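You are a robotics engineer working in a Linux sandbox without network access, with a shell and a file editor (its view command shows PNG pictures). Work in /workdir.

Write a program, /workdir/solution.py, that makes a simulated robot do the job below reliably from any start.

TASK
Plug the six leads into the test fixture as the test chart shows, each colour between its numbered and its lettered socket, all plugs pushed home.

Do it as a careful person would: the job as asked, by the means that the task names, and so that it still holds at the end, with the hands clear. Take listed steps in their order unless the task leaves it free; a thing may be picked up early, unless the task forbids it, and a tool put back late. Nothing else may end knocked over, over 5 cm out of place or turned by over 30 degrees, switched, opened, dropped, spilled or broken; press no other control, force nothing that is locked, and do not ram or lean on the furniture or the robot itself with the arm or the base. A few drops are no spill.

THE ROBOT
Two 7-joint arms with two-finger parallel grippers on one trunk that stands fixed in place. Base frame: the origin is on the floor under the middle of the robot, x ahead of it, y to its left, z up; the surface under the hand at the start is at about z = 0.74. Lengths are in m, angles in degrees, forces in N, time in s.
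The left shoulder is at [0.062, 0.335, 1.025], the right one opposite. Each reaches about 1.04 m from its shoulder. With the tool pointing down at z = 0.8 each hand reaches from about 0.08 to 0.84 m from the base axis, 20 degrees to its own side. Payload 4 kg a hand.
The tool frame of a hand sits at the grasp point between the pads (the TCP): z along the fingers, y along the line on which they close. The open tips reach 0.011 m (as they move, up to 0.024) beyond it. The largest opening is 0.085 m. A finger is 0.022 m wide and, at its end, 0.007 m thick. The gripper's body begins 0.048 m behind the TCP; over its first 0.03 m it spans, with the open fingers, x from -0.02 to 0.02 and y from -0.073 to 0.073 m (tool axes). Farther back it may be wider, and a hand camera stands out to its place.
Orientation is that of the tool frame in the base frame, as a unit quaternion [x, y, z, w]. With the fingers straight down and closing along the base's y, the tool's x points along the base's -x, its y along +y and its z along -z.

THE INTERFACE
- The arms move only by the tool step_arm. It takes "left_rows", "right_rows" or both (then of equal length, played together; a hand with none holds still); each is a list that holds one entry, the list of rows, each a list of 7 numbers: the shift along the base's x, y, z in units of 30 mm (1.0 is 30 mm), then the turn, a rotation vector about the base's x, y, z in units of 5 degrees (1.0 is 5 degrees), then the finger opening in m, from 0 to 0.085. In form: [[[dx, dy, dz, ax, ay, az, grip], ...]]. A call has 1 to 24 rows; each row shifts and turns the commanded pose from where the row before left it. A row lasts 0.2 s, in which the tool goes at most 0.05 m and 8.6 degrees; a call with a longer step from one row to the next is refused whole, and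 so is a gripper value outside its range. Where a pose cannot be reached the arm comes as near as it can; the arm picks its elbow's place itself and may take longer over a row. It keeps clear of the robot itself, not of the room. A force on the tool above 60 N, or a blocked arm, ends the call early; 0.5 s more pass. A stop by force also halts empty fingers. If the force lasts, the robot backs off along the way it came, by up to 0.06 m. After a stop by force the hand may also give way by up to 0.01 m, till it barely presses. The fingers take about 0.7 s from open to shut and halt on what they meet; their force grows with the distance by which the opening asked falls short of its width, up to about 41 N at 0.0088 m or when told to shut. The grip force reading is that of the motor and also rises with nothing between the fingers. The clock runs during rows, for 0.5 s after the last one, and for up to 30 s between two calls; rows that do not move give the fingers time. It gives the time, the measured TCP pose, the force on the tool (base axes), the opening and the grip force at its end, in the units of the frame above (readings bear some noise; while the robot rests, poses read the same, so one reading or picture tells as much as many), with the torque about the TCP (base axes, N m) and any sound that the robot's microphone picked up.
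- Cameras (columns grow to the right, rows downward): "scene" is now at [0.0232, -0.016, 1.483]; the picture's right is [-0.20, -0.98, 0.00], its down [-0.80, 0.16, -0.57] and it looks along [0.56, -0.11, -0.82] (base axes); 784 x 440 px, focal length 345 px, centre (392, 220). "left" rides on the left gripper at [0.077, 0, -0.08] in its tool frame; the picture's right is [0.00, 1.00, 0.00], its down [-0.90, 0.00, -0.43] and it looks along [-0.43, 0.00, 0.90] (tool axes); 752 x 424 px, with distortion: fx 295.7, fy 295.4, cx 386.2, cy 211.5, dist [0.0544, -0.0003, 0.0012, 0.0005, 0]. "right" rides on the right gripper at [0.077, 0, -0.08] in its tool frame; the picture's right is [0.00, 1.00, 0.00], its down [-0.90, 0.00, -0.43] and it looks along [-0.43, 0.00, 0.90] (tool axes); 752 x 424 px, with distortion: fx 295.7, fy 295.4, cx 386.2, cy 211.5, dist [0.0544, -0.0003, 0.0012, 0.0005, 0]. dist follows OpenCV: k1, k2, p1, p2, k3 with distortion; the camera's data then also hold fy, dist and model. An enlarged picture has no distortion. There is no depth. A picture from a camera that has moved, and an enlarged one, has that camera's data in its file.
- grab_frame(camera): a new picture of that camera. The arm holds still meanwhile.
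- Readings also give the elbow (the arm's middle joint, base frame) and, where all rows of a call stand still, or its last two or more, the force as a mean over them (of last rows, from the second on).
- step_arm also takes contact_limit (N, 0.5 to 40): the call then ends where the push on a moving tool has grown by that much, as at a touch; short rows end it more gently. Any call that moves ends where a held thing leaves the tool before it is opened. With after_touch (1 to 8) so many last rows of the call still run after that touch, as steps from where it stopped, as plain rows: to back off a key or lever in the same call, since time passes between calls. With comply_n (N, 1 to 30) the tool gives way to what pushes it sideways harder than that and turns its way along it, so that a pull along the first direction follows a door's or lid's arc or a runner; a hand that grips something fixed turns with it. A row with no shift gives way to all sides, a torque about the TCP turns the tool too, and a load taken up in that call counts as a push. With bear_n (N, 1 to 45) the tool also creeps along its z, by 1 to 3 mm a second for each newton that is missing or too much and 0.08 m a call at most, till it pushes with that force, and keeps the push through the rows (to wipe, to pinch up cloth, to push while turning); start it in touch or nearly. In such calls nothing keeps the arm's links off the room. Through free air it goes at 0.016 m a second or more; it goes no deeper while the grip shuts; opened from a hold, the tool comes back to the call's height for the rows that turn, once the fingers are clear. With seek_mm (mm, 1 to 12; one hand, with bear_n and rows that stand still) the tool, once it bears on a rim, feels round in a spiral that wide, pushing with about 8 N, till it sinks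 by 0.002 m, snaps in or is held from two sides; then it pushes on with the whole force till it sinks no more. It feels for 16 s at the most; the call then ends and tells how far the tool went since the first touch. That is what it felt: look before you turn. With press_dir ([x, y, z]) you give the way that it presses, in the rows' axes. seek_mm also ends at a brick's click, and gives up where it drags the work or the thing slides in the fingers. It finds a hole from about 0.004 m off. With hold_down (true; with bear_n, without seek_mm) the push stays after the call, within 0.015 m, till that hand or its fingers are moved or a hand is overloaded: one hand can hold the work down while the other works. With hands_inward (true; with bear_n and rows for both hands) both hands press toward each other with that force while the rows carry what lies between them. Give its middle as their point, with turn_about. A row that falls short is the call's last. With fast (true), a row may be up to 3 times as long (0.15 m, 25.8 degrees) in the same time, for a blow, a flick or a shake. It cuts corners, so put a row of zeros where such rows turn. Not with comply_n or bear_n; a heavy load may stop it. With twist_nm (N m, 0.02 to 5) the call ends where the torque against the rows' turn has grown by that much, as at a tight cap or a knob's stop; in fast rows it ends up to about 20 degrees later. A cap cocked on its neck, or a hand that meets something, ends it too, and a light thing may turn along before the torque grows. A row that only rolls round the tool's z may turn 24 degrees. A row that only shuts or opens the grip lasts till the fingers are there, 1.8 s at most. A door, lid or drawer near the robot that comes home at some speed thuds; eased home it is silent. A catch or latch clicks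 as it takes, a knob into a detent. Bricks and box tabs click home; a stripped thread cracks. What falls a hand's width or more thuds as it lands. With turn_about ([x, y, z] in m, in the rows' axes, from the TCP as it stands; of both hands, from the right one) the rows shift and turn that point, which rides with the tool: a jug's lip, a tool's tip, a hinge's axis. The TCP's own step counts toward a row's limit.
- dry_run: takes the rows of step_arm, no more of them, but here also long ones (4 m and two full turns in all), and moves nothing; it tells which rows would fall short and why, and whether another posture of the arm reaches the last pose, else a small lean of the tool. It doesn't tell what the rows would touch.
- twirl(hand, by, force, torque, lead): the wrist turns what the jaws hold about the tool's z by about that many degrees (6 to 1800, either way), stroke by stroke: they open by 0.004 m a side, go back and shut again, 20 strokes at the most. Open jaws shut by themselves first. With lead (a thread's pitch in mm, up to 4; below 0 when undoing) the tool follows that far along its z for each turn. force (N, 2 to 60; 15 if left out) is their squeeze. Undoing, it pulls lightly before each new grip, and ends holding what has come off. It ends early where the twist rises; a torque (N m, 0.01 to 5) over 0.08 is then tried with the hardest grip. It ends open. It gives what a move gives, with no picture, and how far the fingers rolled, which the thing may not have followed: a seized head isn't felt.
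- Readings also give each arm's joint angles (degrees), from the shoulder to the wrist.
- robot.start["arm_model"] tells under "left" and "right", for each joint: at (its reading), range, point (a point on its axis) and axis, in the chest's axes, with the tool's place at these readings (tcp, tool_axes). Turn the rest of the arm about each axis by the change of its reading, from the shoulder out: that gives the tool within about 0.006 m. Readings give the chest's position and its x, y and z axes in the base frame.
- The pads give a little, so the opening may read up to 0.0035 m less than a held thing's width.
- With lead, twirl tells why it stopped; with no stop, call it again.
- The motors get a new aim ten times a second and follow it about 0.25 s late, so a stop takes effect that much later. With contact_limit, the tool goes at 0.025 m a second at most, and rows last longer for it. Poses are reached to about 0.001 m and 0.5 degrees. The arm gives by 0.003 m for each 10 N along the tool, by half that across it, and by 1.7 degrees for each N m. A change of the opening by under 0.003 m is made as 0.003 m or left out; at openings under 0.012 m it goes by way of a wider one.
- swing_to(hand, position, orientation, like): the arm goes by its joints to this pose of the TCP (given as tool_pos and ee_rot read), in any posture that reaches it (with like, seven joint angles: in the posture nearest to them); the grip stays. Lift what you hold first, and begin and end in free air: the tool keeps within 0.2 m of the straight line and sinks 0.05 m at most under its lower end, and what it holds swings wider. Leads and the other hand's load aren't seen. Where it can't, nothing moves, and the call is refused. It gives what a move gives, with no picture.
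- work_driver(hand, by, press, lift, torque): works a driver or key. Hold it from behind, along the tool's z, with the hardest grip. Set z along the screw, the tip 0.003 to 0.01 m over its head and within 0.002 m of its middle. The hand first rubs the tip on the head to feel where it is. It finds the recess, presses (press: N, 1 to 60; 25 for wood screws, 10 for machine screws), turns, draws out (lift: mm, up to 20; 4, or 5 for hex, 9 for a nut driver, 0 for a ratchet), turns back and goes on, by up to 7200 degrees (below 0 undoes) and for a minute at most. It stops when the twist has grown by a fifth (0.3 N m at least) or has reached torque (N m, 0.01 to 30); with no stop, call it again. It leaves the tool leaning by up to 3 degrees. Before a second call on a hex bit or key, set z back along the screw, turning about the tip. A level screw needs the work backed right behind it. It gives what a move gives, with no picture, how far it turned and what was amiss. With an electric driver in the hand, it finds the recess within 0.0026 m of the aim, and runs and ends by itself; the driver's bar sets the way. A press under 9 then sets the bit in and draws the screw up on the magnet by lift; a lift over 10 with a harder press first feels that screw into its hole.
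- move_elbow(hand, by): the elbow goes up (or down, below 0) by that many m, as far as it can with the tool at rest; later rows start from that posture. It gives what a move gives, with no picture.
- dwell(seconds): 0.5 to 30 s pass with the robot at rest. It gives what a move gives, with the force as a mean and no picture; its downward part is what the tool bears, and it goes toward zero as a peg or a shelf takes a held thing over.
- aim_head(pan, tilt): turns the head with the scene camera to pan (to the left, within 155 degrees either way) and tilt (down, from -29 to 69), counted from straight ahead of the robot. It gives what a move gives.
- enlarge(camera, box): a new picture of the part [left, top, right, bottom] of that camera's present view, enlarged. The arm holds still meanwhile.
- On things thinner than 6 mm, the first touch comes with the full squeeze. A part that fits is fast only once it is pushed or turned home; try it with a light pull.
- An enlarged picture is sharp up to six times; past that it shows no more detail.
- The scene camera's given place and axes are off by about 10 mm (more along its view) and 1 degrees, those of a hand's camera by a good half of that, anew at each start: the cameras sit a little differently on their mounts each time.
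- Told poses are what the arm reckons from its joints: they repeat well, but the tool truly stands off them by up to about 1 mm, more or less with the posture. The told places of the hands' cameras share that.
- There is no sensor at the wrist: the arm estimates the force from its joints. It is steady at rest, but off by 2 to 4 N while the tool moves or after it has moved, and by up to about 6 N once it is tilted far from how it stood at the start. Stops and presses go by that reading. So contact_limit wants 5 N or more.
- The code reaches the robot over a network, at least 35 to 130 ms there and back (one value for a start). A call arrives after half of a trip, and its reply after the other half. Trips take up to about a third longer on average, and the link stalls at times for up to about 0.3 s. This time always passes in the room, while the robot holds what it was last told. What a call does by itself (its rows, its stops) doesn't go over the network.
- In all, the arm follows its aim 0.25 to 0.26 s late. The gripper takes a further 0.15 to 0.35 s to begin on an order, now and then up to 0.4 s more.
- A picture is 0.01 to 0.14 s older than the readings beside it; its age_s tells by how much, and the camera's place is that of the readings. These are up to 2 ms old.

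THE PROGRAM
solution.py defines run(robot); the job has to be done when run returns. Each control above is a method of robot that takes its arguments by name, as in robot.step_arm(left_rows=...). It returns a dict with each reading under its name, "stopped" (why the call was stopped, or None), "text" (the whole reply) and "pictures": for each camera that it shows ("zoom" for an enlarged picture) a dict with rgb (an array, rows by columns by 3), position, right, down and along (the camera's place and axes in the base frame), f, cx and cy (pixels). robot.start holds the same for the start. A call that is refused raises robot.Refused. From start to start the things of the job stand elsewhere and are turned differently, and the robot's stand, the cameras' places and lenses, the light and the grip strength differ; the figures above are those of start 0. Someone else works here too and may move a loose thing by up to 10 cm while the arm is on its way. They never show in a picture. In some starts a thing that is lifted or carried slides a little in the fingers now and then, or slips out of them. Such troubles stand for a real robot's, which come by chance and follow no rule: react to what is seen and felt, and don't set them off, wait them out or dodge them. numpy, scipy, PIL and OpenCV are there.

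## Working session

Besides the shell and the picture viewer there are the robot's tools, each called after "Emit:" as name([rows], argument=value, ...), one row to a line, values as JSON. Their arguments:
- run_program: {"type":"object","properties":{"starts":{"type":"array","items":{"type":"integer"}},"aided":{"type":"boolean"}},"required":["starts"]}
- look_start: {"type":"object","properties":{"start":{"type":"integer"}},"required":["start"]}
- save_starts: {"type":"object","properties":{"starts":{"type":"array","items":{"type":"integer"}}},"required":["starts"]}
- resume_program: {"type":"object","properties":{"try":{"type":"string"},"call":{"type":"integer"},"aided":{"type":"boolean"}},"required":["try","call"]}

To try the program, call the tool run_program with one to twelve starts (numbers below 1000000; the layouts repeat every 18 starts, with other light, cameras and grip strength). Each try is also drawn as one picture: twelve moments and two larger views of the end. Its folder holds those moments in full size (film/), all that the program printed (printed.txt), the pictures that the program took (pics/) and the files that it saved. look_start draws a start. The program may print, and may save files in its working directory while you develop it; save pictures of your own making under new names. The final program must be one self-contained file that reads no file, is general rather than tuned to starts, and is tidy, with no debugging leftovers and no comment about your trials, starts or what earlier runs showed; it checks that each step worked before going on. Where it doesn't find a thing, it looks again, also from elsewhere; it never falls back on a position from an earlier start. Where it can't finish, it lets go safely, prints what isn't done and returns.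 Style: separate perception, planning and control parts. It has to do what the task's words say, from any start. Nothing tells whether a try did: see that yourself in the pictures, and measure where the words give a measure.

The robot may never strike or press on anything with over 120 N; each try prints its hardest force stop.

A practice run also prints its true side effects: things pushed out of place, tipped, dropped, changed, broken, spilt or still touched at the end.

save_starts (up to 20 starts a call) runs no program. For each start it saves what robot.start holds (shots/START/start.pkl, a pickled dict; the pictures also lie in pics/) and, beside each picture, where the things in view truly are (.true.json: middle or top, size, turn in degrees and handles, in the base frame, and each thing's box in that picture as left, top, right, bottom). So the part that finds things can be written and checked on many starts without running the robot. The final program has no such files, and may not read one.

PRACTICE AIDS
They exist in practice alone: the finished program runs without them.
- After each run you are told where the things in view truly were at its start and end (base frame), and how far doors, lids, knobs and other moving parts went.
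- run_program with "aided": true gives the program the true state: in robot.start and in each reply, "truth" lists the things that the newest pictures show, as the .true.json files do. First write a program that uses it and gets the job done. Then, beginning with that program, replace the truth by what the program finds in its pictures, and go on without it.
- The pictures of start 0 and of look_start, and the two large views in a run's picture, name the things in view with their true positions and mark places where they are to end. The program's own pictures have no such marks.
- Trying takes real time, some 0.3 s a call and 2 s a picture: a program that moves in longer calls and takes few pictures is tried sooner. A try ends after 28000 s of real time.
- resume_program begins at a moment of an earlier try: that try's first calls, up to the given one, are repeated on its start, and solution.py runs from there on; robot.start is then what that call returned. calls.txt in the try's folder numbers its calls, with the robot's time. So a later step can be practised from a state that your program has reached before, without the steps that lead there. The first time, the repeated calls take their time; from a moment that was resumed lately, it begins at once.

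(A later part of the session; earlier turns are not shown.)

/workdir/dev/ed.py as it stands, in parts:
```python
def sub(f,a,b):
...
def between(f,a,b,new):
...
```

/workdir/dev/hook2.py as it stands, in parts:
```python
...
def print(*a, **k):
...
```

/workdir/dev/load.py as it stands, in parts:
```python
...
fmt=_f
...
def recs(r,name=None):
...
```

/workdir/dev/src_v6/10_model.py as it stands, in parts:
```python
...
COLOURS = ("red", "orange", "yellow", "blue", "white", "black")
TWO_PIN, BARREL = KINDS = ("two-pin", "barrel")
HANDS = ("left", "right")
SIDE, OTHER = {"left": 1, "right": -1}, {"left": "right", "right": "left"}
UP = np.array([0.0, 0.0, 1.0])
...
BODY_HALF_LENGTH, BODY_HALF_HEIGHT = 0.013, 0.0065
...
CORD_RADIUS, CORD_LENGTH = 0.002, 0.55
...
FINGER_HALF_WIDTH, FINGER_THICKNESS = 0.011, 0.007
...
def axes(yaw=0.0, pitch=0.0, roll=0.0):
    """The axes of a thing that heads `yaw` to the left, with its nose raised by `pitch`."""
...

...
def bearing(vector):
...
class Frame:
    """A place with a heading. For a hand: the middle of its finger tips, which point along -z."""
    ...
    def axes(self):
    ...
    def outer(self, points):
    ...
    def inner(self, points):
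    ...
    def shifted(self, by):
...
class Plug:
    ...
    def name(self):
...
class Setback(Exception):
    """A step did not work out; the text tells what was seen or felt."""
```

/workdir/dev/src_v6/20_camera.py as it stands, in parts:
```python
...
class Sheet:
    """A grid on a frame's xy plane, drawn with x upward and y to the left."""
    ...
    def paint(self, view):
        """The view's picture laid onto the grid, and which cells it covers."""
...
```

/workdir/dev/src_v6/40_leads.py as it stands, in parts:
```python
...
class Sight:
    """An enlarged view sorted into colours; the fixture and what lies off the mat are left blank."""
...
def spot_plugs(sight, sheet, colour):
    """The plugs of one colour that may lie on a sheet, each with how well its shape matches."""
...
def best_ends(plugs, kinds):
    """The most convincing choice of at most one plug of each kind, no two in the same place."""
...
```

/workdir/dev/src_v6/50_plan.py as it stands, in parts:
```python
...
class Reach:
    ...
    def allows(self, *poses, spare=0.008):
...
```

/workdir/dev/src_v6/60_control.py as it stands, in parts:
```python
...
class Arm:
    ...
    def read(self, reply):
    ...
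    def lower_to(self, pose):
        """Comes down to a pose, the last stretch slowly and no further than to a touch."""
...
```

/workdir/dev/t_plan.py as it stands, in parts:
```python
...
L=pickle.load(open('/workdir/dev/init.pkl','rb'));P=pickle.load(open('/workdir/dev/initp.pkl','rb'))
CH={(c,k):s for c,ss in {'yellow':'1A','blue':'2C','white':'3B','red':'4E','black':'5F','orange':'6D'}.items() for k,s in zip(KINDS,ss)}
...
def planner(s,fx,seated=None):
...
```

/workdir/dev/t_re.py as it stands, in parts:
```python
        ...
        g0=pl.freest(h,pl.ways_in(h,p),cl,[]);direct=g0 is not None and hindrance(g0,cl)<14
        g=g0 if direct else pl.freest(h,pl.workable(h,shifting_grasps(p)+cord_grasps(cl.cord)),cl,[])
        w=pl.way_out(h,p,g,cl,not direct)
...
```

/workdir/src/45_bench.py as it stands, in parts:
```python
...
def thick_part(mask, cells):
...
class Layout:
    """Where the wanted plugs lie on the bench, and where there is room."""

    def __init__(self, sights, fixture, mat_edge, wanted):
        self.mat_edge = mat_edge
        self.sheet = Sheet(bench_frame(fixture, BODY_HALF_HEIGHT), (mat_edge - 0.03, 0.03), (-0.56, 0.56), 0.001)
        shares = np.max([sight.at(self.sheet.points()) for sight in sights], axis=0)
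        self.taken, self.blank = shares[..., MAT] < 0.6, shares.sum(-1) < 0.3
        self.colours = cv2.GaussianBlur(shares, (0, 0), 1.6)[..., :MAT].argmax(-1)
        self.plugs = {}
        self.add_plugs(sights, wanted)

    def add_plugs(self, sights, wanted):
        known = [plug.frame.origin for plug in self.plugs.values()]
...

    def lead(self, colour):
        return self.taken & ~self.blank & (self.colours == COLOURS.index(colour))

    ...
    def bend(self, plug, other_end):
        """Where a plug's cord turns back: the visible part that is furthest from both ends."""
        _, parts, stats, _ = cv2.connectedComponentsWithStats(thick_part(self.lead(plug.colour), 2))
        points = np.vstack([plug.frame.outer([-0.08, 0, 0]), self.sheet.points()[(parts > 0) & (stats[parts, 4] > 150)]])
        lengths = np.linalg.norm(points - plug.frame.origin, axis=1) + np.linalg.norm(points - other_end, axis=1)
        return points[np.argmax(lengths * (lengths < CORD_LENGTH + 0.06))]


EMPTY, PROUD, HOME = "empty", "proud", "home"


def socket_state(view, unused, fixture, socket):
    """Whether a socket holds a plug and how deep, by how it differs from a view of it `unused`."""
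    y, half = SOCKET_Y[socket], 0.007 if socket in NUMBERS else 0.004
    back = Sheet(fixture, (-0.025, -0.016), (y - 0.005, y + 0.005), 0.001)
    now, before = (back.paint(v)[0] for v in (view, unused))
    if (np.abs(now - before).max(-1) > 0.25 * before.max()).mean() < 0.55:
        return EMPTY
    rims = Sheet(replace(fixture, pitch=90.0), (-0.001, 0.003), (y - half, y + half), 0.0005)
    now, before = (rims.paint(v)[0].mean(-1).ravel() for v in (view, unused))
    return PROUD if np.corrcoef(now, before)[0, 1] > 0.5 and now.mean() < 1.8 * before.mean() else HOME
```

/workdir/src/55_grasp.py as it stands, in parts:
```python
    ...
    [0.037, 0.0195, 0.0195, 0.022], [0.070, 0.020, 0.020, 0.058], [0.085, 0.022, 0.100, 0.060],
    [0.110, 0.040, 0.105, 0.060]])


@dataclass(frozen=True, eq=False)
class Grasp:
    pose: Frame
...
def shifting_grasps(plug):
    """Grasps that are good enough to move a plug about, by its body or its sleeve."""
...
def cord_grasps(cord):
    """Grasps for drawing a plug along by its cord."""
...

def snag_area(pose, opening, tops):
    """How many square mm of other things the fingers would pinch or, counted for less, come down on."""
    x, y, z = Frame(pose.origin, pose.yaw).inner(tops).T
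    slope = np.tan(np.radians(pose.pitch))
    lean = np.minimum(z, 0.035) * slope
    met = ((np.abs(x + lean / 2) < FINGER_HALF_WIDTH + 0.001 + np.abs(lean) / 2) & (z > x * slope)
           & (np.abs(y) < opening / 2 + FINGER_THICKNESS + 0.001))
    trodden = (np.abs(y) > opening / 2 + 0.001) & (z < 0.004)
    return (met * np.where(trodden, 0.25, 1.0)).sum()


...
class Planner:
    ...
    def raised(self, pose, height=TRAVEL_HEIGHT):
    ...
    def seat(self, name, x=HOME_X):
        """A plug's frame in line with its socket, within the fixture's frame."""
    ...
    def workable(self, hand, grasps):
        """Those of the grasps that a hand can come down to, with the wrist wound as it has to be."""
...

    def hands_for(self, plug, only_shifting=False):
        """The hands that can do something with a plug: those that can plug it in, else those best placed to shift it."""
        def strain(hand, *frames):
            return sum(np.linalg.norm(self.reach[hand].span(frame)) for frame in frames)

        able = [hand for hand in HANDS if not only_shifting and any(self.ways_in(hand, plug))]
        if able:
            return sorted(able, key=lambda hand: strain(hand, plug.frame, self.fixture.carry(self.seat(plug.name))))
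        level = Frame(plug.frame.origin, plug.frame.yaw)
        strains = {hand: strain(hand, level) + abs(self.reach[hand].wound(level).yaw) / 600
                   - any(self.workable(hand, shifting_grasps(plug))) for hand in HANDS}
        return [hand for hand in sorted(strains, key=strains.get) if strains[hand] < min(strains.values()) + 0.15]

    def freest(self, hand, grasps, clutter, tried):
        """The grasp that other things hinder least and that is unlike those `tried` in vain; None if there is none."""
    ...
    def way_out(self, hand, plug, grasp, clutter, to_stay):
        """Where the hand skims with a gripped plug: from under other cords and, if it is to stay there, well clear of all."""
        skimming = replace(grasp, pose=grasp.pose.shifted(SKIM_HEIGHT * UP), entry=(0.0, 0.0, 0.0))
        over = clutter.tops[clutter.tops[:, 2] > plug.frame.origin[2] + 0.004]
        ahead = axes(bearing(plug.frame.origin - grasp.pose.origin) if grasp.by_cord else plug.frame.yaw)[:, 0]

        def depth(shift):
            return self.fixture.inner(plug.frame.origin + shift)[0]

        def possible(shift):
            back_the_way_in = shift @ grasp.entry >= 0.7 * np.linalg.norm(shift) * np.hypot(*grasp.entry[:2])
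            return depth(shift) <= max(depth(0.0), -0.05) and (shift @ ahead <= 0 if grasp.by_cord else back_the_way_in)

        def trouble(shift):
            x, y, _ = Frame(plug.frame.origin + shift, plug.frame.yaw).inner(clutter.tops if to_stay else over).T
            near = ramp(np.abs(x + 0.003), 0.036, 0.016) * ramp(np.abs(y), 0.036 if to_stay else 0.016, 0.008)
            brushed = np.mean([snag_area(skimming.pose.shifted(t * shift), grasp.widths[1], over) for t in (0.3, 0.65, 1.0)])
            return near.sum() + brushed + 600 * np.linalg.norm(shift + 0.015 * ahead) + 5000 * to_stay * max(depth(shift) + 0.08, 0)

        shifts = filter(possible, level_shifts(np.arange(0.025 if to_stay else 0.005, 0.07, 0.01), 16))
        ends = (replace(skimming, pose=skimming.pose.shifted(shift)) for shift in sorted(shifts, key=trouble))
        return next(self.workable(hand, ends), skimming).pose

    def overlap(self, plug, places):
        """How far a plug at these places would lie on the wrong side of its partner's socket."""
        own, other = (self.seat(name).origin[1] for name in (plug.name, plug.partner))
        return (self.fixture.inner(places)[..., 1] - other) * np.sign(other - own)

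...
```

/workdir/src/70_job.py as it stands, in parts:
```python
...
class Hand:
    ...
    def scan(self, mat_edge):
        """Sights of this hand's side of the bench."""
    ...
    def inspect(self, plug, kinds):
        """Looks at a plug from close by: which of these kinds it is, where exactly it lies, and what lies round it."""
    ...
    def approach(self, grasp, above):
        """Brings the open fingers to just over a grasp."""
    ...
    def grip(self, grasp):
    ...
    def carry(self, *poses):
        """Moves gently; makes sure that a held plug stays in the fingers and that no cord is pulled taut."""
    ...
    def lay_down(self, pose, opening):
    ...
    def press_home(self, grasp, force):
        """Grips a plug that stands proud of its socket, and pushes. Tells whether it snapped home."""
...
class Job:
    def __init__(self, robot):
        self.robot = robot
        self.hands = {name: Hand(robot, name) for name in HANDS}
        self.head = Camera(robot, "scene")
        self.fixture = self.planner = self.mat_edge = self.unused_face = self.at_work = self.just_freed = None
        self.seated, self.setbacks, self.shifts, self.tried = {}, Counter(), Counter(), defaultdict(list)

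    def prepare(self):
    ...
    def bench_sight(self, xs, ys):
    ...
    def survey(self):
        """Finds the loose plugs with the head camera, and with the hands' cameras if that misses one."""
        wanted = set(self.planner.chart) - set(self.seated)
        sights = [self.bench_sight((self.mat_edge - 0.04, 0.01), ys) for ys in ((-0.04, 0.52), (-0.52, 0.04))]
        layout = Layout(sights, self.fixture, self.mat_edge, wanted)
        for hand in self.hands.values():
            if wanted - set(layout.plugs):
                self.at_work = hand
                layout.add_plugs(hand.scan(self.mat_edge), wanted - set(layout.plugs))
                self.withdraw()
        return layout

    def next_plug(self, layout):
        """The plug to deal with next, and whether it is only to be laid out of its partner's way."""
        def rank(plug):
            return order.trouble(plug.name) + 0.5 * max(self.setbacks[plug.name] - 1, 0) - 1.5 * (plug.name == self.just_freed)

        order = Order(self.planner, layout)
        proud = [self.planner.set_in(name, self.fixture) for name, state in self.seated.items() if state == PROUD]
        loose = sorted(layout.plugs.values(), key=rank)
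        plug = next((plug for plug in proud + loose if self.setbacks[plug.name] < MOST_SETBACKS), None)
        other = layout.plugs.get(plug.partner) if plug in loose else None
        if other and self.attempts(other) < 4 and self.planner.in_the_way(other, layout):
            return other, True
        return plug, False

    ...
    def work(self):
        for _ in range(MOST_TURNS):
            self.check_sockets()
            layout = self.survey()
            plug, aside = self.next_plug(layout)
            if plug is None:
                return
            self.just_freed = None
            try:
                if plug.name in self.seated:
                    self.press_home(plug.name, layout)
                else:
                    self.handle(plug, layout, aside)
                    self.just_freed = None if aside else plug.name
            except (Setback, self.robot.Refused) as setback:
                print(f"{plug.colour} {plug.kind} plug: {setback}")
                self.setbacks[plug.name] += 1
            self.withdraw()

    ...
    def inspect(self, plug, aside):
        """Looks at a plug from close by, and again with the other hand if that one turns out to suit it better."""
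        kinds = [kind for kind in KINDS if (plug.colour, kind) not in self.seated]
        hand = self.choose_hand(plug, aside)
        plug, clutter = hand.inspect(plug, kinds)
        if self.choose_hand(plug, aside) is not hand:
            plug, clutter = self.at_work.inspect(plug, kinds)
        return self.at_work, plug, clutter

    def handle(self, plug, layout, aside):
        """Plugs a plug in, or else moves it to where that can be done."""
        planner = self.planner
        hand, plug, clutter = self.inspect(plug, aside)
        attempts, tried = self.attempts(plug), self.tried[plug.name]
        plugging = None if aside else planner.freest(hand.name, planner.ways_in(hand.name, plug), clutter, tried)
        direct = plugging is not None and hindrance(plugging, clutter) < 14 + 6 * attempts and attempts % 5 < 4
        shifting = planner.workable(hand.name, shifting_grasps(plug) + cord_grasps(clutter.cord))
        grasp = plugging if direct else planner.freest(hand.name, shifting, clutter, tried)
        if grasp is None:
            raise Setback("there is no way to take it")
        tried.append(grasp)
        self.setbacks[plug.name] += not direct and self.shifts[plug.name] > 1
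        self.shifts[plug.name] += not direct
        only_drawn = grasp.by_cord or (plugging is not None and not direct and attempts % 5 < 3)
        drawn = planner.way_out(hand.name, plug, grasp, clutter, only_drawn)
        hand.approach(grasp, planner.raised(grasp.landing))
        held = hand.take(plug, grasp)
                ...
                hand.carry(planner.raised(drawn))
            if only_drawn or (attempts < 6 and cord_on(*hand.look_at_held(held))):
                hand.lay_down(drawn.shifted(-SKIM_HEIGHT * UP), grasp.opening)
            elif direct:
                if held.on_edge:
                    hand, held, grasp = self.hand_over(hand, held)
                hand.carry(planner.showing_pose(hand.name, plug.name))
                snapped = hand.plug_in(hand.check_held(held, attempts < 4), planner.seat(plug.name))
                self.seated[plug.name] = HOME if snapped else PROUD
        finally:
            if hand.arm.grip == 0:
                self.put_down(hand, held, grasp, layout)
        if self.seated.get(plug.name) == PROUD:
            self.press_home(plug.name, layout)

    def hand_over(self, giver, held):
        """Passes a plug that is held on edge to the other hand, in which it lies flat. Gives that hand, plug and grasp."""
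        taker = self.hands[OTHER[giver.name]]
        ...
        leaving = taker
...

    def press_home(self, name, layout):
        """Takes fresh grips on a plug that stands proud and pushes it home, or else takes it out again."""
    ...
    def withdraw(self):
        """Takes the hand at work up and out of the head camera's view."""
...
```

```bash
cd /workdir && cat > dev/t_slant.py <<'E'
exec(open('/workdir/dev/t_plan.py').read().split("if __name__")[0])
def raking_grasps(plug, cord, heading):
    def rake(frame, yaw, pitch):
        slope = np.radians(pitch)
        beyond = 0.005 + 0.008 * np.tan(slope) + FINGER_HALF_WIDTH * np.cos(slope)
        return Frame(np.r_[(frame.origin + beyond * axes(yaw)[:, 0])[:2], .7405+0.011*np.sin(slope)], yaw, pitch)
    frames = [plug.frame.shifted(-0.028 * plug.frame.axes[:, 0])] + cord
    return [Grasp(rake(frame, heading + turn, pitch), 0.0, (0.0, 0.0), index)
            for (index, frame), turn, pitch in product(enumerate(frames), (0, 20, -20), (10, 20, 30, 45))]
fx=Frame(np.array([.625,.09,.79]))
P=planner(0,fx,{n:HOME for n in CH if n!=('blue',TWO_PIN)})
for x in -.03,-.04,-.045,-.05,-.055,-.06,-.07,-.08:
  out=[]
  for y in -.18,-.165,-.15:
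    p=Plug('blue',TWO_PIN,Frame(P.bench.outer([x,y,.0065]),-90))
    cord=[Frame(p.frame.outer([-.033-.01*i,0,-.003]),-90) for i in range(5)]
    g=list(P.workable('right',raking_grasps(p,cord,0)))
    out.append(f'{len(g)}:'+' '.join(f'{a.cost}/{a.pose.yaw:.0f}/{a.pose.pitch}' for a in g[:4]))
  print(x,*out,sep=' | ')
E
python3 dev/t_slant.py
```

```text
-0.03 | 0: | 0: | 0:
-0.04 | 0: | 0: | 0:
-0.045 | 0: | 0: | 0:
-0.05 | 0: | 0: | 0:
-0.055 | 0: | 0: | 0:
-0.06 | 5:0/0/45 0/-20/45 1/-20/45 5/0/45 | 2:3/20/45 4/-20/45 | 2:2/0/45 2/-20/45
-0.07 | 60:0/0/10 0/0/20 0/0/30 0/0/45 | 60:0/0/10 0/0/20 0/0/30 0/0/45 | 60:0/0/10 0/0/20 0/0/30 0/-0/45
-0.08 | 72:0/0/10 0/0/20 0/0/30 0/0/45 | 72:0/0/10 0/-0/20 0/0/30 0/0/45 | 72:0/0/10 0/0/20 0/-0/30 0/0/45
```

```bash
cd /workdir && cat dev/ed.py dev/x_resume.py dev/build.sh; sed -n 75,110p src/20_camera.py; cat src/57_order.py
```

```text
def sub(f,a,b):
    f='/workdir/'+(f if '/' in f else f'src/{f}.py');s=open(f).read(); assert s.count(a)==1,(f,a,s.count(a)); open(f,'w').write(s.replace(a,b))
def between(f,a,b,new):
    f='/workdir/'+(f if '/' in f else f'src/{f}.py');s=open(f).read(); assert s.count(a)==1,(f,a,s.count(a)); i=s.index(a); j=s.index(b,i+1) if b else len(s); open(f,'w').write(s[:i]+new+s[j:])
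# usage: x_resume.py RUN CALL  -> solution.py that resumes the job at that call (a call just after a park)
exec(open('/workdir/dev/load.py').read())
import base64
run,call=sys.argv[1],int(sys.argv[2])
start=pickle.load(open(f'/workdir/shots/{int(run.split("start")[1])%18}/start.pkl','rb'))
cal=[r[2][2] for r in recs(run,'calibrate')]
cams={}
for n,c,o,_ in recs(run,'measure_plug,layout'):
    v=(o[0][0][0] if n=='measure_plug' else o[0][0]).view
    f=os.path.basename(v.picture['file'])
    if n=='layout':
        cams['scene']=v.balance
        if c<=call+6: lay=o
    else:
        k=min(('left',1),('right',2),key=lambda h:np.linalg.norm(View(v.picture,cal[h[1]][0]).centre-v.centre))[0];cams[k]=v.balance
chart=next(recs(run,'read_chart'))[2][2]
D=dict(arm_model=start['arm_model'],cal=[(m,f.origin,f.yaw) for m,f,e in cal],bal=cams,chart=chart,edge=lay[2],wanted=lay[3])
code=''.join(open(f).read() for f in sorted(glob.glob('/workdir/src/*.py')))+f'''
import base64 as _b64, pickle as _pk
_D=_pk.loads(_b64.b64decode({base64.b64encode(pickle.dumps(D))!r}))
def run(robot):
    pics={{n:robot.grab_frame(camera=n)["pictures"][n] for n in ("scene","left","right")}}
    robot.start=dict(robot.dwell(seconds=0.5),arm_model=_D["arm_model"],pictures=pics)
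    job=Job(robot)
    for i,n in ((1,"left"),(2,"right")):
        h=job.hands[n];m,o,y=_D["cal"][i];h.camera.mount=m;h.fixture=Frame(o,y);h.camera.balance=_D["bal"][n]
    m,o,y=_D["cal"][3];job.head.mount=m;job.fixture=Frame(o,y);job.head.balance=_D["bal"]["scene"];job.mat_edge=_D["edge"]
    job.seated.update({{n:HOME for n in _D["chart"] if n not in _D["wanted"]}})
    job.planner=Planner({{n:h.reach for n,h in job.hands.items()}},job.fixture,_D["chart"],job.seated)
    job.check_sockets=lambda:None
    globals()["MOST_TURNS"]={sys.argv[3] if len(sys.argv)>3 else 3}
    {sys.argv[4] if len(sys.argv)>4 else "job.work()"}
'''+open('/workdir/dev/hook.py').read()+open('/workdir/dev/hook2.py').read()+(open(sys.argv[5]).read() if len(sys.argv)>5 else '')
open('/workdir/solution.py','w').write(code)
#!/bin/bash
cd /workdir
if [ "$1" = final ]; then cat src/*.py > solution.py; else cat src/*.py dev/hook.py dev/hook2.py > solution.py; fi
python3 -m pyflakes solution.py 2>/dev/null; (cd /tmp && python3 -c "exec(open('/workdir/solution.py').read())") && wc -l solution.py
    def paint(self, view):
        """The view's picture laid onto the grid, and which cells it covers."""
        pixels = view.project(self.points())
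        return look_up(view.rgb, pixels), view.shows(pixels)


def look_up(image, pixels):
    """The image's values at a two-dimensional array of (column, row)."""
    return cv2.remap(image, pixels.astype(np.float32), None, cv2.INTER_LINEAR, borderMode=cv2.BORDER_REPLICATE)


def ramp(value, zero, one):
    return np.clip((value - zero) / (one - zero), 0.0, 1.0)


def blobs(mask):
    """(left, top, width, height, area, column, row) of each connected part of a mask."""
    _, _, stats, middles = cv2.connectedComponentsWithStats(mask.astype(np.uint8))
    return np.c_[stats, middles][1:]


def fill_hulls(shape, outlines):
    """A mask of the convex hulls round several sets of (column, row)."""
    mask = np.zeros(shape, np.uint8)
    for cells in outlines:
        hull = cv2.convexHull(np.round(np.clip(cells, -4000, 4000) * 16).astype(np.int32))
        cv2.fillConvexPoly(mask, hull, 1, shift=4)
    return mask


def grow(mask, cells):
    return cv2.dilate(mask.astype(np.uint8), cv2.getStructuringElement(cv2.MORPH_ELLIPSE, (2 * cells + 1,) * 2))


# ======================================================================================
# Perception: the fixture, and the cameras' mounts


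# ======================================================================================
# Planning: the order of the plugs
# ======================================================================================

STRAIGHT_OUT = 0.05  # how far a seated plug's cord runs straight from the face


def cord_course(ends, seated, bend):
    """How a cord will run, seen from above: as a V with its tip near `bend`. Gives points along each half."""
    roots = ends - np.outer(seated, (STRAIGHT_OUT, 0))
    half = (roots[0] - roots[1]) / 2 + 1e-6
    focus = np.linalg.norm(half)
    arm = max((CORD_LENGTH - STRAIGHT_OUT * sum(seated)) / 2 + BODY_HALF_LENGTH, focus)
    turn = np.linspace(0, 2 * np.pi, 72, endpoint=False)[:, None]
    tips = roots.mean(0) + (arm * np.cos(turn) * half + np.sqrt(arm ** 2 - focus ** 2) * np.sin(turn) * half[::-1] * (-1, 1)) / focus
    tip = tips[np.argmin(tips[:, 0] if all(seated) else np.linalg.norm(tips - bend, axis=1))]
    return np.array([np.vstack([np.linspace(end, root, 5), np.linspace(root, tip, 30)]) for end, root in zip(ends, roots)])


def least_gap(these, those):
    return np.linalg.norm(these.reshape(-1, 1, 2) - those.reshape(-1, 2), axis=-1).min()


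def cover(place, course):
    """How much a cord hinders the fingers at a place; less so near its socket, where it still hangs high."""
    lying = course[course[..., 0] < -0.09]
    return sum(2.0 * ramp(least_gap(place, part), 0.04, 0.012) for part in (course, lying) if part.size)


class Order:
    """Weighs all orders of the loose plugs by how much the cords would cover and drag one another."""

    def __init__(self, planner, layout):
        plugs = layout.plugs
        self.loose = frozenset(plugs)
        self.sockets = {name: planner.seat(name, 0.0).origin[:2] for name in planner.chart}
        self.places = {name: planner.bench.inner(plug.frame.origin)[:2] for name, plug in plugs.items()}
        self.bends = {name: planner.bench.inner(layout.bend(plug, planner.other_end(plug, layout)))[:2]
                      for name, plug in plugs.items()}
        self.course, self.clash, self.remainder = (cache(part) for part in (self.course, self.clash, self.remainder))

    def course(self, colour, loose):
        """The course of a lead of which the plugs `loose` are still to do."""
        ends = [(colour, kind) for kind in KINDS]
        bend = np.mean([self.bends[name] for name in ends if name in self.bends] or [(0, 0)], axis=0)
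        return cord_course(np.array([(self.places if name in loose else self.sockets)[name] for name in ends]),
                           [name not in loose for name in ends], bend)

    def clash(self, name, own_loose, colour, loose):
        """The trouble that plugging in `name` has with the lead of one colour."""
        place, socket, end = self.places[name], self.sockets[name], KINDS.index(name[1])
        cord, course = self.course(name[0], own_loose)[end], self.course(colour, loose)
        others = [self.places[other] for other in loose if other != name]
        travel, anchored = abs(socket[1] - place[1]), len(own_loose) == 1
        partner = name[0], KINDS[1 - end]
        side = np.sign(self.sockets[partner][1] - socket[1])
        twisted = 0.0 if anchored else ramp((socket[1] - self.places[partner][1]) * side, 0.0, 1.5 * CROSSING)
        if colour == name[0] and anchored:
            return cover(place, course[1 - end]) * ramp((place[1] - self.sockets[partner][1]) * side, 1.5 * CROSSING, 0.0)
        if colour == name[0]:
            return 1.5 * twisted + 5.0 * ramp(np.linalg.norm(socket - others[0]), 0.65 * CORD_LENGTH, 0.85 * CORD_LENGTH)
        crossing = least_gap(cord, course) < 0.008
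        trouble = 0.3 * sum((other[1] - place[1]) * (other[1] - socket[1]) < 0 for other in others)
        trouble += 5.0 * crossing * len(others) * travel
        if loose:
            laid_aside = socket + (-0.56 * CORD_LENGTH, 0.08 * side)  # where the partner is to wait
            trouble += twisted ** 2 * (0.2 + 3.0 * ramp(least_gap(laid_aside, course), 0.08, 0.04))
        if len(loose) < 2:
            trouble += cover(place, course) + crossing * (0.06 + travel) * (2 if anchored else 6)
        if not anchored:
            trouble += 2.0 * sum(least_gap(other, cord) < 0.02 for other in others)
        return trouble

    def trouble(self, name, loose=None):
        """The least trouble with which the loose plugs can be plugged in, beginning with this one."""
        loose = loose or self.loose
        leads = {colour: tuple((colour, kind) for kind in KINDS if (colour, kind) in loose) for colour in COLOURS}
        return sum(self.clash(name, leads[name[0]], *lead) for lead in leads.items()) + self.remainder(loose - {name})

    def remainder(self, loose):
        return min((self.trouble(name, loose) for name in loose), default=0.0)
```

```bash
cd /workdir && python3 - <<'E'
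exec(open('dev/ed.py').read())
sub('45_bench','''    """Where the wanted plugs lie on the bench, and where there is room."""

    def __init__(self, sights, fixture, mat_edge, wanted):
        self.mat_edge = mat_edge
''','''    """Where the wanted plugs lie on the bench, and where there is room. `mirages` are finds that close looks did not bear out."""

    def __init__(self, sights, fixture, mat_edge, wanted, mirages=()):
        self.mat_edge, self.wanted, self.mirages = mat_edge, wanted, mirages
''')
between('45_bench','''        self.add_plugs(sights, wanted)
''','''    def lead(self, colour):''','''        self.add_plugs(sights)

    @property
    def missing(self):
        return sorted(self.wanted - set(self.plugs))

    def add_plugs(self, sights):
        def alike(plug, others):
            return [other.colour for other in others if np.linalg.norm(plug.frame.origin - other.frame.origin) < 0.012]

        known, missing = list(self.plugs.values()), self.missing
        for colour in {colour for colour, _ in missing}:
            spotted = [plug for sight in sights for plug in spot_plugs(sight, self.sheet, colour)
                       if not alike(plug, known) and alike(plug, self.mirages).count(colour) < 1 + 4 * plug.quality]
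            for plug in best_ends(spotted, [kind for kind in KINDS if (colour, kind) in missing]):
                self.plugs[plug.name] = plug

''')
sub('45_bench','''        return points[np.argmax(lengths * (lengths < CORD_LENGTH + 0.06))]
''','''        return points[np.argmax(lengths * (lengths < CORD_LENGTH + 0.06))]

    def overhang(self, colour):
        """Frames along a cord that runs off the mat's near edge, heading inward; none if it does not."""
        points = self.sheet.points()
        inside = self.sheet.frame.inner(points)[..., 0] - self.mat_edge
        count, parts = cv2.connectedComponents(thick_part(self.lead(colour), 2))
        for part in range(1, count):
            cord, depths = points[parts == part], inside[parts == part]
            if depths.min() < 0.008 and depths.max() > 0.025:
                rings = np.int32(np.linalg.norm(cord - cord[depths.argmin()], axis=1) / 0.01)
                stations = [cord[rings == ring].mean(0) for ring in np.unique(rings)[1:10]]
                return [Frame(here, bearing(after - before)) for before, here, after in zip(stations, stations[1:], stations[2:])]
        return []
''')
between('45_bench','''    if (np.abs(now - before).max(-1) > 0.25 * before.max()).mean() < 0.55:''',None,'''    covered = (np.abs(now - before).max(-1) > 0.25 * before.max()).mean()
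    rims = Sheet(replace(fixture, pitch=90.0), (-0.001, 0.003), (y - half, y + half), 0.0005)
    now, before = (rims.paint(v)[0].mean(-1).ravel() for v in (view, unused))
    if np.corrcoef(now, before)[0, 1] > 0.5 and now.mean() < 1.8 * before.mean():
        return PROUD if covered > 0.55 else EMPTY
    return HOME if covered > 0.4 else EMPTY
''')
sub('55_grasp','''def snag_area(pose, opening, tops):''','''def slanting_grasps(plug):
    """Grasps behind a plug that lies along the fixture; the hand leans away from it, and may cross the cord at an angle."""
    return [Grasp(Frame(plug.frame.outer([along, 0, 0]) - 0.004 * UP, plug.frame.yaw + side * slant + turn, pitch, side * roll)
                  .carry(Frame(np.array([0.00018 * pitch, 0.0, 0.0]))), opening, (0.001, 0.0105), 12 + 0.3 * slant + 0.2 * pitch,
                  by_cord=True)
            for (along, slant, pitch, roll, opening), side, turn in product(SLANTS, (1, -1), (0, 180))]


def snag_area(pose, opening, tops):''')
sub('55_grasp','''    [0.110, 0.040, 0.105, 0.060]])
''','''    [0.110, 0.040, 0.105, 0.060]])
SLANTS = [  # place along the plug, angle to it, pitch, roll, opening
    (-0.026, 0, 0, 10, 0.014), (-0.026, 0, 0, 19, 0.014), (-0.03, 30, 20, 8, 0.022), (-0.03, 45, 35, 0, 0.027),
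    (-0.03, 45, 35, 10, 0.027), (-0.033, 55, 50, 0, 0.03), (-0.033, 55, 50, 18, 0.03)]
''')
sub('55_grasp','''5000 * to_stay * max(depth(shift) + 0.08, 0)

''','''5000 * to_stay * max(depth(shift) + room, 0)

''')
sub('55_grasp','''else plug.frame.yaw)[:, 0]

        def depth(shift):''','''else plug.frame.yaw)[:, 0]
        room = 0.08 + 0.02 * (ahead @ self.fixture.axes[:, 1]) ** 2  # that the hand needs before the fixture

        def depth(shift):''')
sub('55_grasp','''    def overlap(self, plug, places):''','''    def haul(self, name, layout):
        """The hand, the grasp and the path with which a cord is lifted off the bench's edge and laid along it."""
        grasps = [Grasp(frame.shifted(-BODY_HALF_HEIGHT * UP), 0.03, (0.001, 0.0105), 0.0) for frame in layout.overhang(name[0])]
        for hand in sorted(HANDS, key=lambda hand: SIDE[hand] * self.seat(name).origin[1]):
            for grasp, (inward, turn) in product(self.workable(hand, grasps), ((0.09, 90), (0.15, 90), (0.15, 0))):
                y = self.bench.inner(grasp.pose.origin)[1]
                path = [self.bench.carry(Frame(np.array([layout.mat_edge + inward, y + SIDE[hand] * aside, z]), SIDE[hand] * turn))
                        for aside, z in ((-0.03, 0.2), (0.07, 0.02))]
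                if self.reach[hand].allows(*path):
                    return hand, grasp, path
        raise Setback("there is no way to take it")

    def overlap(self, plug, places):''')
sub('70_job','''        self.seated, self.setbacks, self.shifts, self.tried = {}, Counter(), Counter(), defaultdict(list)
''','''        self.seated, self.setbacks, self.shifts, self.tried, self.mirages = {}, Counter(), Counter(), defaultdict(list), []
''')
between('70_job','''        wanted = set(self.planner.chart) - set(self.seated)
''','''                self.withdraw()
        return layout''','''        sights = [self.bench_sight((self.mat_edge - 0.04, 0.01), ys) for ys in ((-0.04, 0.52), (-0.52, 0.04))]
        layout = Layout(sights, self.fixture, self.mat_edge, set(self.planner.chart) - set(self.seated), self.mirages)
        for hand in self.hands.values():
            if layout.missing:
                self.at_work = hand
                layout.add_plugs(hand.scan(self.mat_edge))
''')
sub('70_job','''        loose = sorted(layout.plugs.values(), key=rank)
        plug = next((plug for plug in proud + loose if''','''        hanging = [Plug(*name, frame) for name in layout.missing for frame in layout.overhang(name[0])[:1]]
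        loose = sorted(layout.plugs.values(), key=rank)
        plug = next((plug for plug in proud + hanging + loose if''')
sub('70_job','''                    self.press_home(plug.name, layout)
                else:
''','''                    self.press_home(plug.name, layout)
                elif plug.name in layout.missing:
                    self.haul_in(plug.name, layout)
                else:
''')
sub('70_job','''        plug, clutter = hand.inspect(plug, kinds)
        if self.choose_hand''','''        self.mirages.append(plug)
        plug, clutter = hand.inspect(plug, kinds)
        if any(np.linalg.norm(self.fixture.inner(plug.frame.origin) - self.planner.seat(name).origin) < 0.012 for name in self.seated):
            raise Setback("a seated plug was taken for it")
        self.mirages.pop()
        if self.choose_hand''')
sub('70_job','''        shifting = planner.workable(hand.name, shifting_grasps(plug) + cord_grasps(clutter.cord))
        grasp = plugging if direct else planner.freest(hand.name, shifting, clutter, tried)
''','''        grasp = plugging if direct else planner.freest(hand.name, planner.ways_to_shift(hand.name, plug, clutter), clutter, tried)
''')
sub('55_grasp','''    def hands_for(self, plug, only_shifting=False):''','''    def ways_to_shift(self, hand, plug, clutter):
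        upright = list(self.workable(hand, shifting_grasps(plug)))
        cramped = self.fixture.inner(plug.frame.origin)[0] > -0.1 and len(upright) < 20
        return upright + list(self.workable(hand, cord_grasps(clutter.cord) + slanting_grasps(plug) * int(cramped)))

    def hands_for(self, plug, only_shifting=False):''')
sub('70_job','''                self.seated[plug.name] = HOME if snapped else PROUD
''','''                self.seated[plug.name] = HOME if snapped else PROUD
                self.mirages.clear()
''')
sub('70_job','''    def hand_over(self, giver, held):''','''    def haul_in(self, name, layout):
        """Lifts a plug that hangs over the bench's edge back onto the mat, by its cord."""
        self.setbacks[name] += 1
        hand_name, grasp, path = self.planner.haul(name, layout)
        hand = self.at_work = self.hands[hand_name]
        hand.approach(grasp, self.planner.raised(grasp.pose))
        hand.arm.lower_to(grasp.pose)
        hand.grip(grasp)
        try:
            hand.carry(self.planner.raised(grasp.pose, 0.04), *path)
        finally:
            hand.lay_down(self.planner.raised(hand.arm.aim, 0.015), grasp.opening)

    def hand_over(self, giver, held):''')
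E
cat dev/t_plan.py | head -12
cat > dev/t_haul.py <<'E'
exec(open('/workdir/dev/t_plan.py').read().split("if __name__")[0])
for n,c,o,t in recs('021_start50','layout'):
    if c<500: continue
    fx=o[1];L=Layout([Sight(x.view,fx,o[2]) for x in o[0]],fx,o[2],o[3])
    print(c,L.missing,[fmt(f) for f in L.overhang('blue')][:3],[len(L.overhang(k)) for k in COLOURS])
    pl=planner(50,fx,{n:HOME for n in CH if n not in o[3]})
    h,g,p=pl.haul(('blue',TWO_PIN),L);print(h,fmt(g.pose),*map(fmt,p))
E
python3 dev/t_haul.py; cd dev; python3 t_re.py 021 '{63:[11,12,21,38]}'; grep -n "swing_to" ../runs/021_start50/calls.txt | tail -8; grep -n "swing_to" ../runs/021_start63/calls.txt | tail -17
```

```text
exec(open('/workdir/dev/load.py').read())
L=pickle.load(open('/workdir/dev/init.pkl','rb'));P=pickle.load(open('/workdir/dev/initp.pkl','rb'))
CH={(c,k):s for c,ss in {'yellow':'1A','blue':'2C','white':'3B','red':'4E','black':'5F','orange':'6D'}.items() for k,s in zip(KINDS,ss)}
def nm(n): return ('k' if n[0]=='black' else n[0][0])+n[1][0].upper()
def planner(s,fx,seated=None):
    st=pickle.load(open(f'/workdir/shots/{s%18}/start.pkl','rb'))
    return Planner({h:Reach(st,h) for h in HANDS},fx,CH,seated or {})
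if __name__=='__main__':
  for s,(views,fx,e) in sorted(L.items()):
    pl=planner(s,fx);t0=time.time();o=Order(pl,type('L',(),dict(plugs=P[s],bend=lambda s,p,o:p.frame.outer([-.275,0,0])))());loose=o.loose;out=[]
    while loose:
        n=min(loose,key=lambda n:o.trouble(n,loose))
523 [('blue', 'two-pin')] ['(323.9 -201.1 746.8 | 14.4 0.0 0.0)', '(333.6 -198.7 746.8 | 12.5 0.0 0.0)', '(343.5 -196.7 746.8 | 11.1 0.0 0.0)'] [0, 0, 0, 7, 0, 0]
right (323.9 -201.1 740.8 | 14.4 0.0 0.0) (402.5 -171.1 940.3 | -90.1 -0.0 0.0) (402.4 -271.1 760.3 | -90.1 -0.0 0.0)
603 [('blue', 'two-pin')] ['(324.1 -175.4 746.8 | 11.9 0.0 0.0)', '(333.9 -173.2 746.8 | 15.0 0.0 0.0)', '(343.6 -170.2 746.8 | 18.2 0.0 0.0)'] [0, 0, 0, 7, 0, 0]
right (324.1 -175.4 740.8 | 11.9 0.0 0.0) (402.5 -145.5 940.3 | -90.1 -0.0 0.0) (402.4 -245.5 760.3 | -90.1 -0.0 0.0)
674 [('blue', 'two-pin')] ['(324.0 -175.8 746.8 | 11.8 0.0 0.0)', '(333.9 -173.4 746.8 | 15.1 0.0 0.0)', '(343.6 -170.6 746.8 | 16.6 0.0 0.0)'] [0, 0, 0, 7, 0, 0]
right (324.0 -175.8 740.8 | 11.8 0.0 0.0) (402.5 -145.9 940.3 | -90.1 -0.0 0.0) (402.4 -245.9 760.3 | -90.1 -0.0 0.0)
63 11 bT Ase!t0m False None (-64.1 -2.0 -2.9 | 6.0 15.0 0.0) 55 [-24.   0.  14.] cord z [5, 4, 4, 4, 5] 0.4 0.2s
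544:544 941.0 s swing_to
565:565 974.4 s swing_to
600:600 1031.6 s swing_to
624:624 1064.1 s swing_to
645:645 1098.4 s swing_to
671:671 1140.3 s swing_to
695:695 1170.5 s swing_to
716:716 1205.3 s swing_to
737:737 1558.0 s swing_to
752:752 1591.8 s swing_to
767:767 1624.8 s swing_to
801:801 1698.2 s swing_to
816:816 1725.3 s swing_to
831:831 1754.0 s swing_to
846:846 1781.4 s swing_to
861:861 1808.7 s swing_to
876:876 1835.4 s swing_to
891:891 1861.8 s swing_to
906:906 1888.8 s swing_to
921:921 1915.9 s swing_to
936:936 1944.8 s swing_to
951:951 1971.5 s swing_to
966:966 1998.4 s swing_to
981:981 2026.4 s swing_to
996:996 2053.1 s swing_toTraceback (most recent call last):
  File "/workdir/dev/t_re.py", line 14, in <module>
    w=pl.way_out(h,p,g,cl,not direct)
  File "<string>", line 1282, in way_out
AttributeError: 'NoneType' object has no attribute 'pose'
```

View /workdir/dev/b.png

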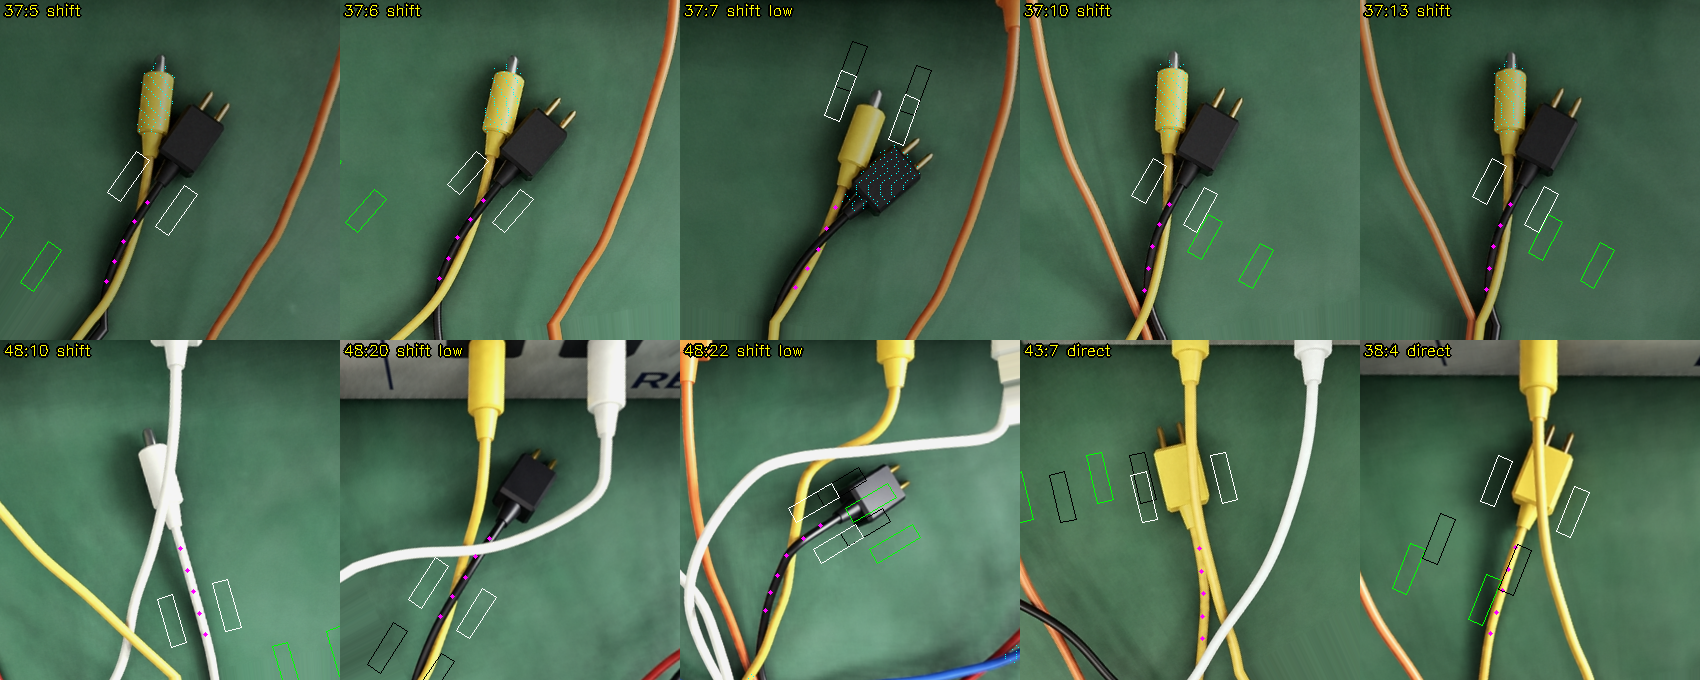

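```bash
cd /workdir/dev && sed -i 's/pl.workable(h,shifting_grasps(p)+cord_grasps(cl.cord))/pl.ways_to_shift(h,p,cl)/' t_re.py && python3 t_re.py 021 '{63:[11,12,21,38]}'
```

```text
63 11 bT Ase!t0m False None (-26.0 -1.0 -1.2 | 0.0 -0.0 19.0) 1 [-24.   0.  14.] cord z [5, 4, 4, 4, 5] 0.4 0.2s
63 12 bT A!tti False None (-26.0 -1.0 -1.2 | 0.0 0.0 19.0) 2 [-24.   0.  14.] cord z [5, 3, 2, 3, 5] 0.4 0.2s
63 21 bT !tti False None (-26.0 -0.8 -1.7 | 0.0 -0.0 19.0) 2 [-24.   0.  14.] cord z [6, 6, 6, 6, 5] 0.4 0.2s
63 38 bT !tti False None (-26.0 -1.0 -1.2 | 0.0 -0.0 19.0) 1 [-24.   0.  14.] cord z [3, 2, 2, 2, 2] 0.4 0.2s
```

View /workdir/dev/b.png

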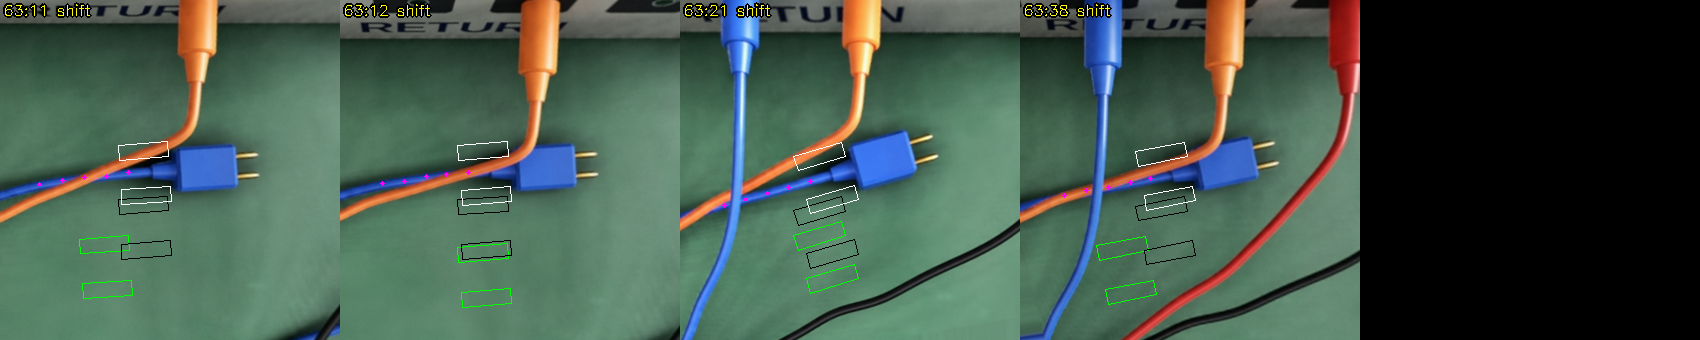

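```bash
cd /workdir && python3 dev/x_resume.py 021_start63 801 6 "job.work()"
```

```text
(no output)
```

Emit:
resume_program(try="021_start63", call=801)

```text
start 63: the program ran to its end; ended at 2058 s after 182 calls; force stops 0; side effects: none; picture: runs/022_start63/film.png
truly, at the start (base frame, m): red test lead middle [0.424, 0.472, 0.743]; red two-pin plug middle [0.576, 0.439, 0.746], turned -113.0 degrees; red barrel plug middle [0.551, 0.384, 0.746], turned -113.0 degrees; white test lead middle [0.418, 0.209, 0.743]; white two-pin plug middle [0.551, 0.289, 0.746], turned -70.0 degrees; white barrel plug middle [0.571, 0.233, 0.746], turned -70.0 degrees; orange test lead middle [0.4, 0.101, 0.743]; orange two-pin plug middle [0.532, 0.183, 0.746], turned -69.0 degrees; orange barrel plug middle [0.552, 0.126, 0.746], turned -69.0 degrees; yellow test lead middle [0.412, -0.05, 0.744]; yellow two-pin plug middle [0.53, 0.046, 0.746], turned -68.0 degrees; yellow barrel plug middle [0.564, -0.004, 0.746], turned -61.0 degrees; black test lead middle [0.368, -0.034, 0.745]; black two-pin plug middle [0.522, -0.081, 0.747], turned -109.0 degrees; black barrel plug middle [0.485, -0.124, 0.747], turned -124.0 degrees; blue test lead middle [0.393, -0.171, 0.743]
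truly, at the end (base frame, m): red test lead middle [0.49, 0.042, 0.766]; red two-pin plug middle [0.614, 0.22, 0.79], turned -90.0 degrees; red barrel plug middle [0.613, -0.13, 0.79], turned -92.0 degrees; white test lead middle [0.483, 0.144, 0.757]; white two-pin plug middle [0.613, 0.265, 0.79], turned -90.0 degrees; white barrel plug middle [0.613, 0.005, 0.79], turned -90.0 degrees; orange test lead middle [0.502, 0.046, 0.76]; orange two-pin plug middle [0.614, 0.13, 0.79], turned -90.0 degrees; orange barrel plug middle [0.613, -0.085, 0.79], turned -91.0 degrees; yellow test lead middle [0.5, 0.168, 0.76]; yellow two-pin plug middle [0.614, 0.355, 0.79], turned -89.0 degrees; yellow barrel plug middle [0.613, 0.049, 0.79], turned -88.0 degrees; black test lead middle [0.534, 0.004, 0.773]; black two-pin plug middle [0.614, 0.175, 0.79], turned 90.0 degrees; black barrel plug middle [0.613, -0.174, 0.79], turned -93.0 degrees; blue test lead middle [0.459, 0.032, 0.756]
blue two-pin plug: the fingers shut to 21.6 mm
blue two-pin plug: the fingers shut to 22.1 mm
blue two-pin plug: the fingers shut to 22.3 mm
```

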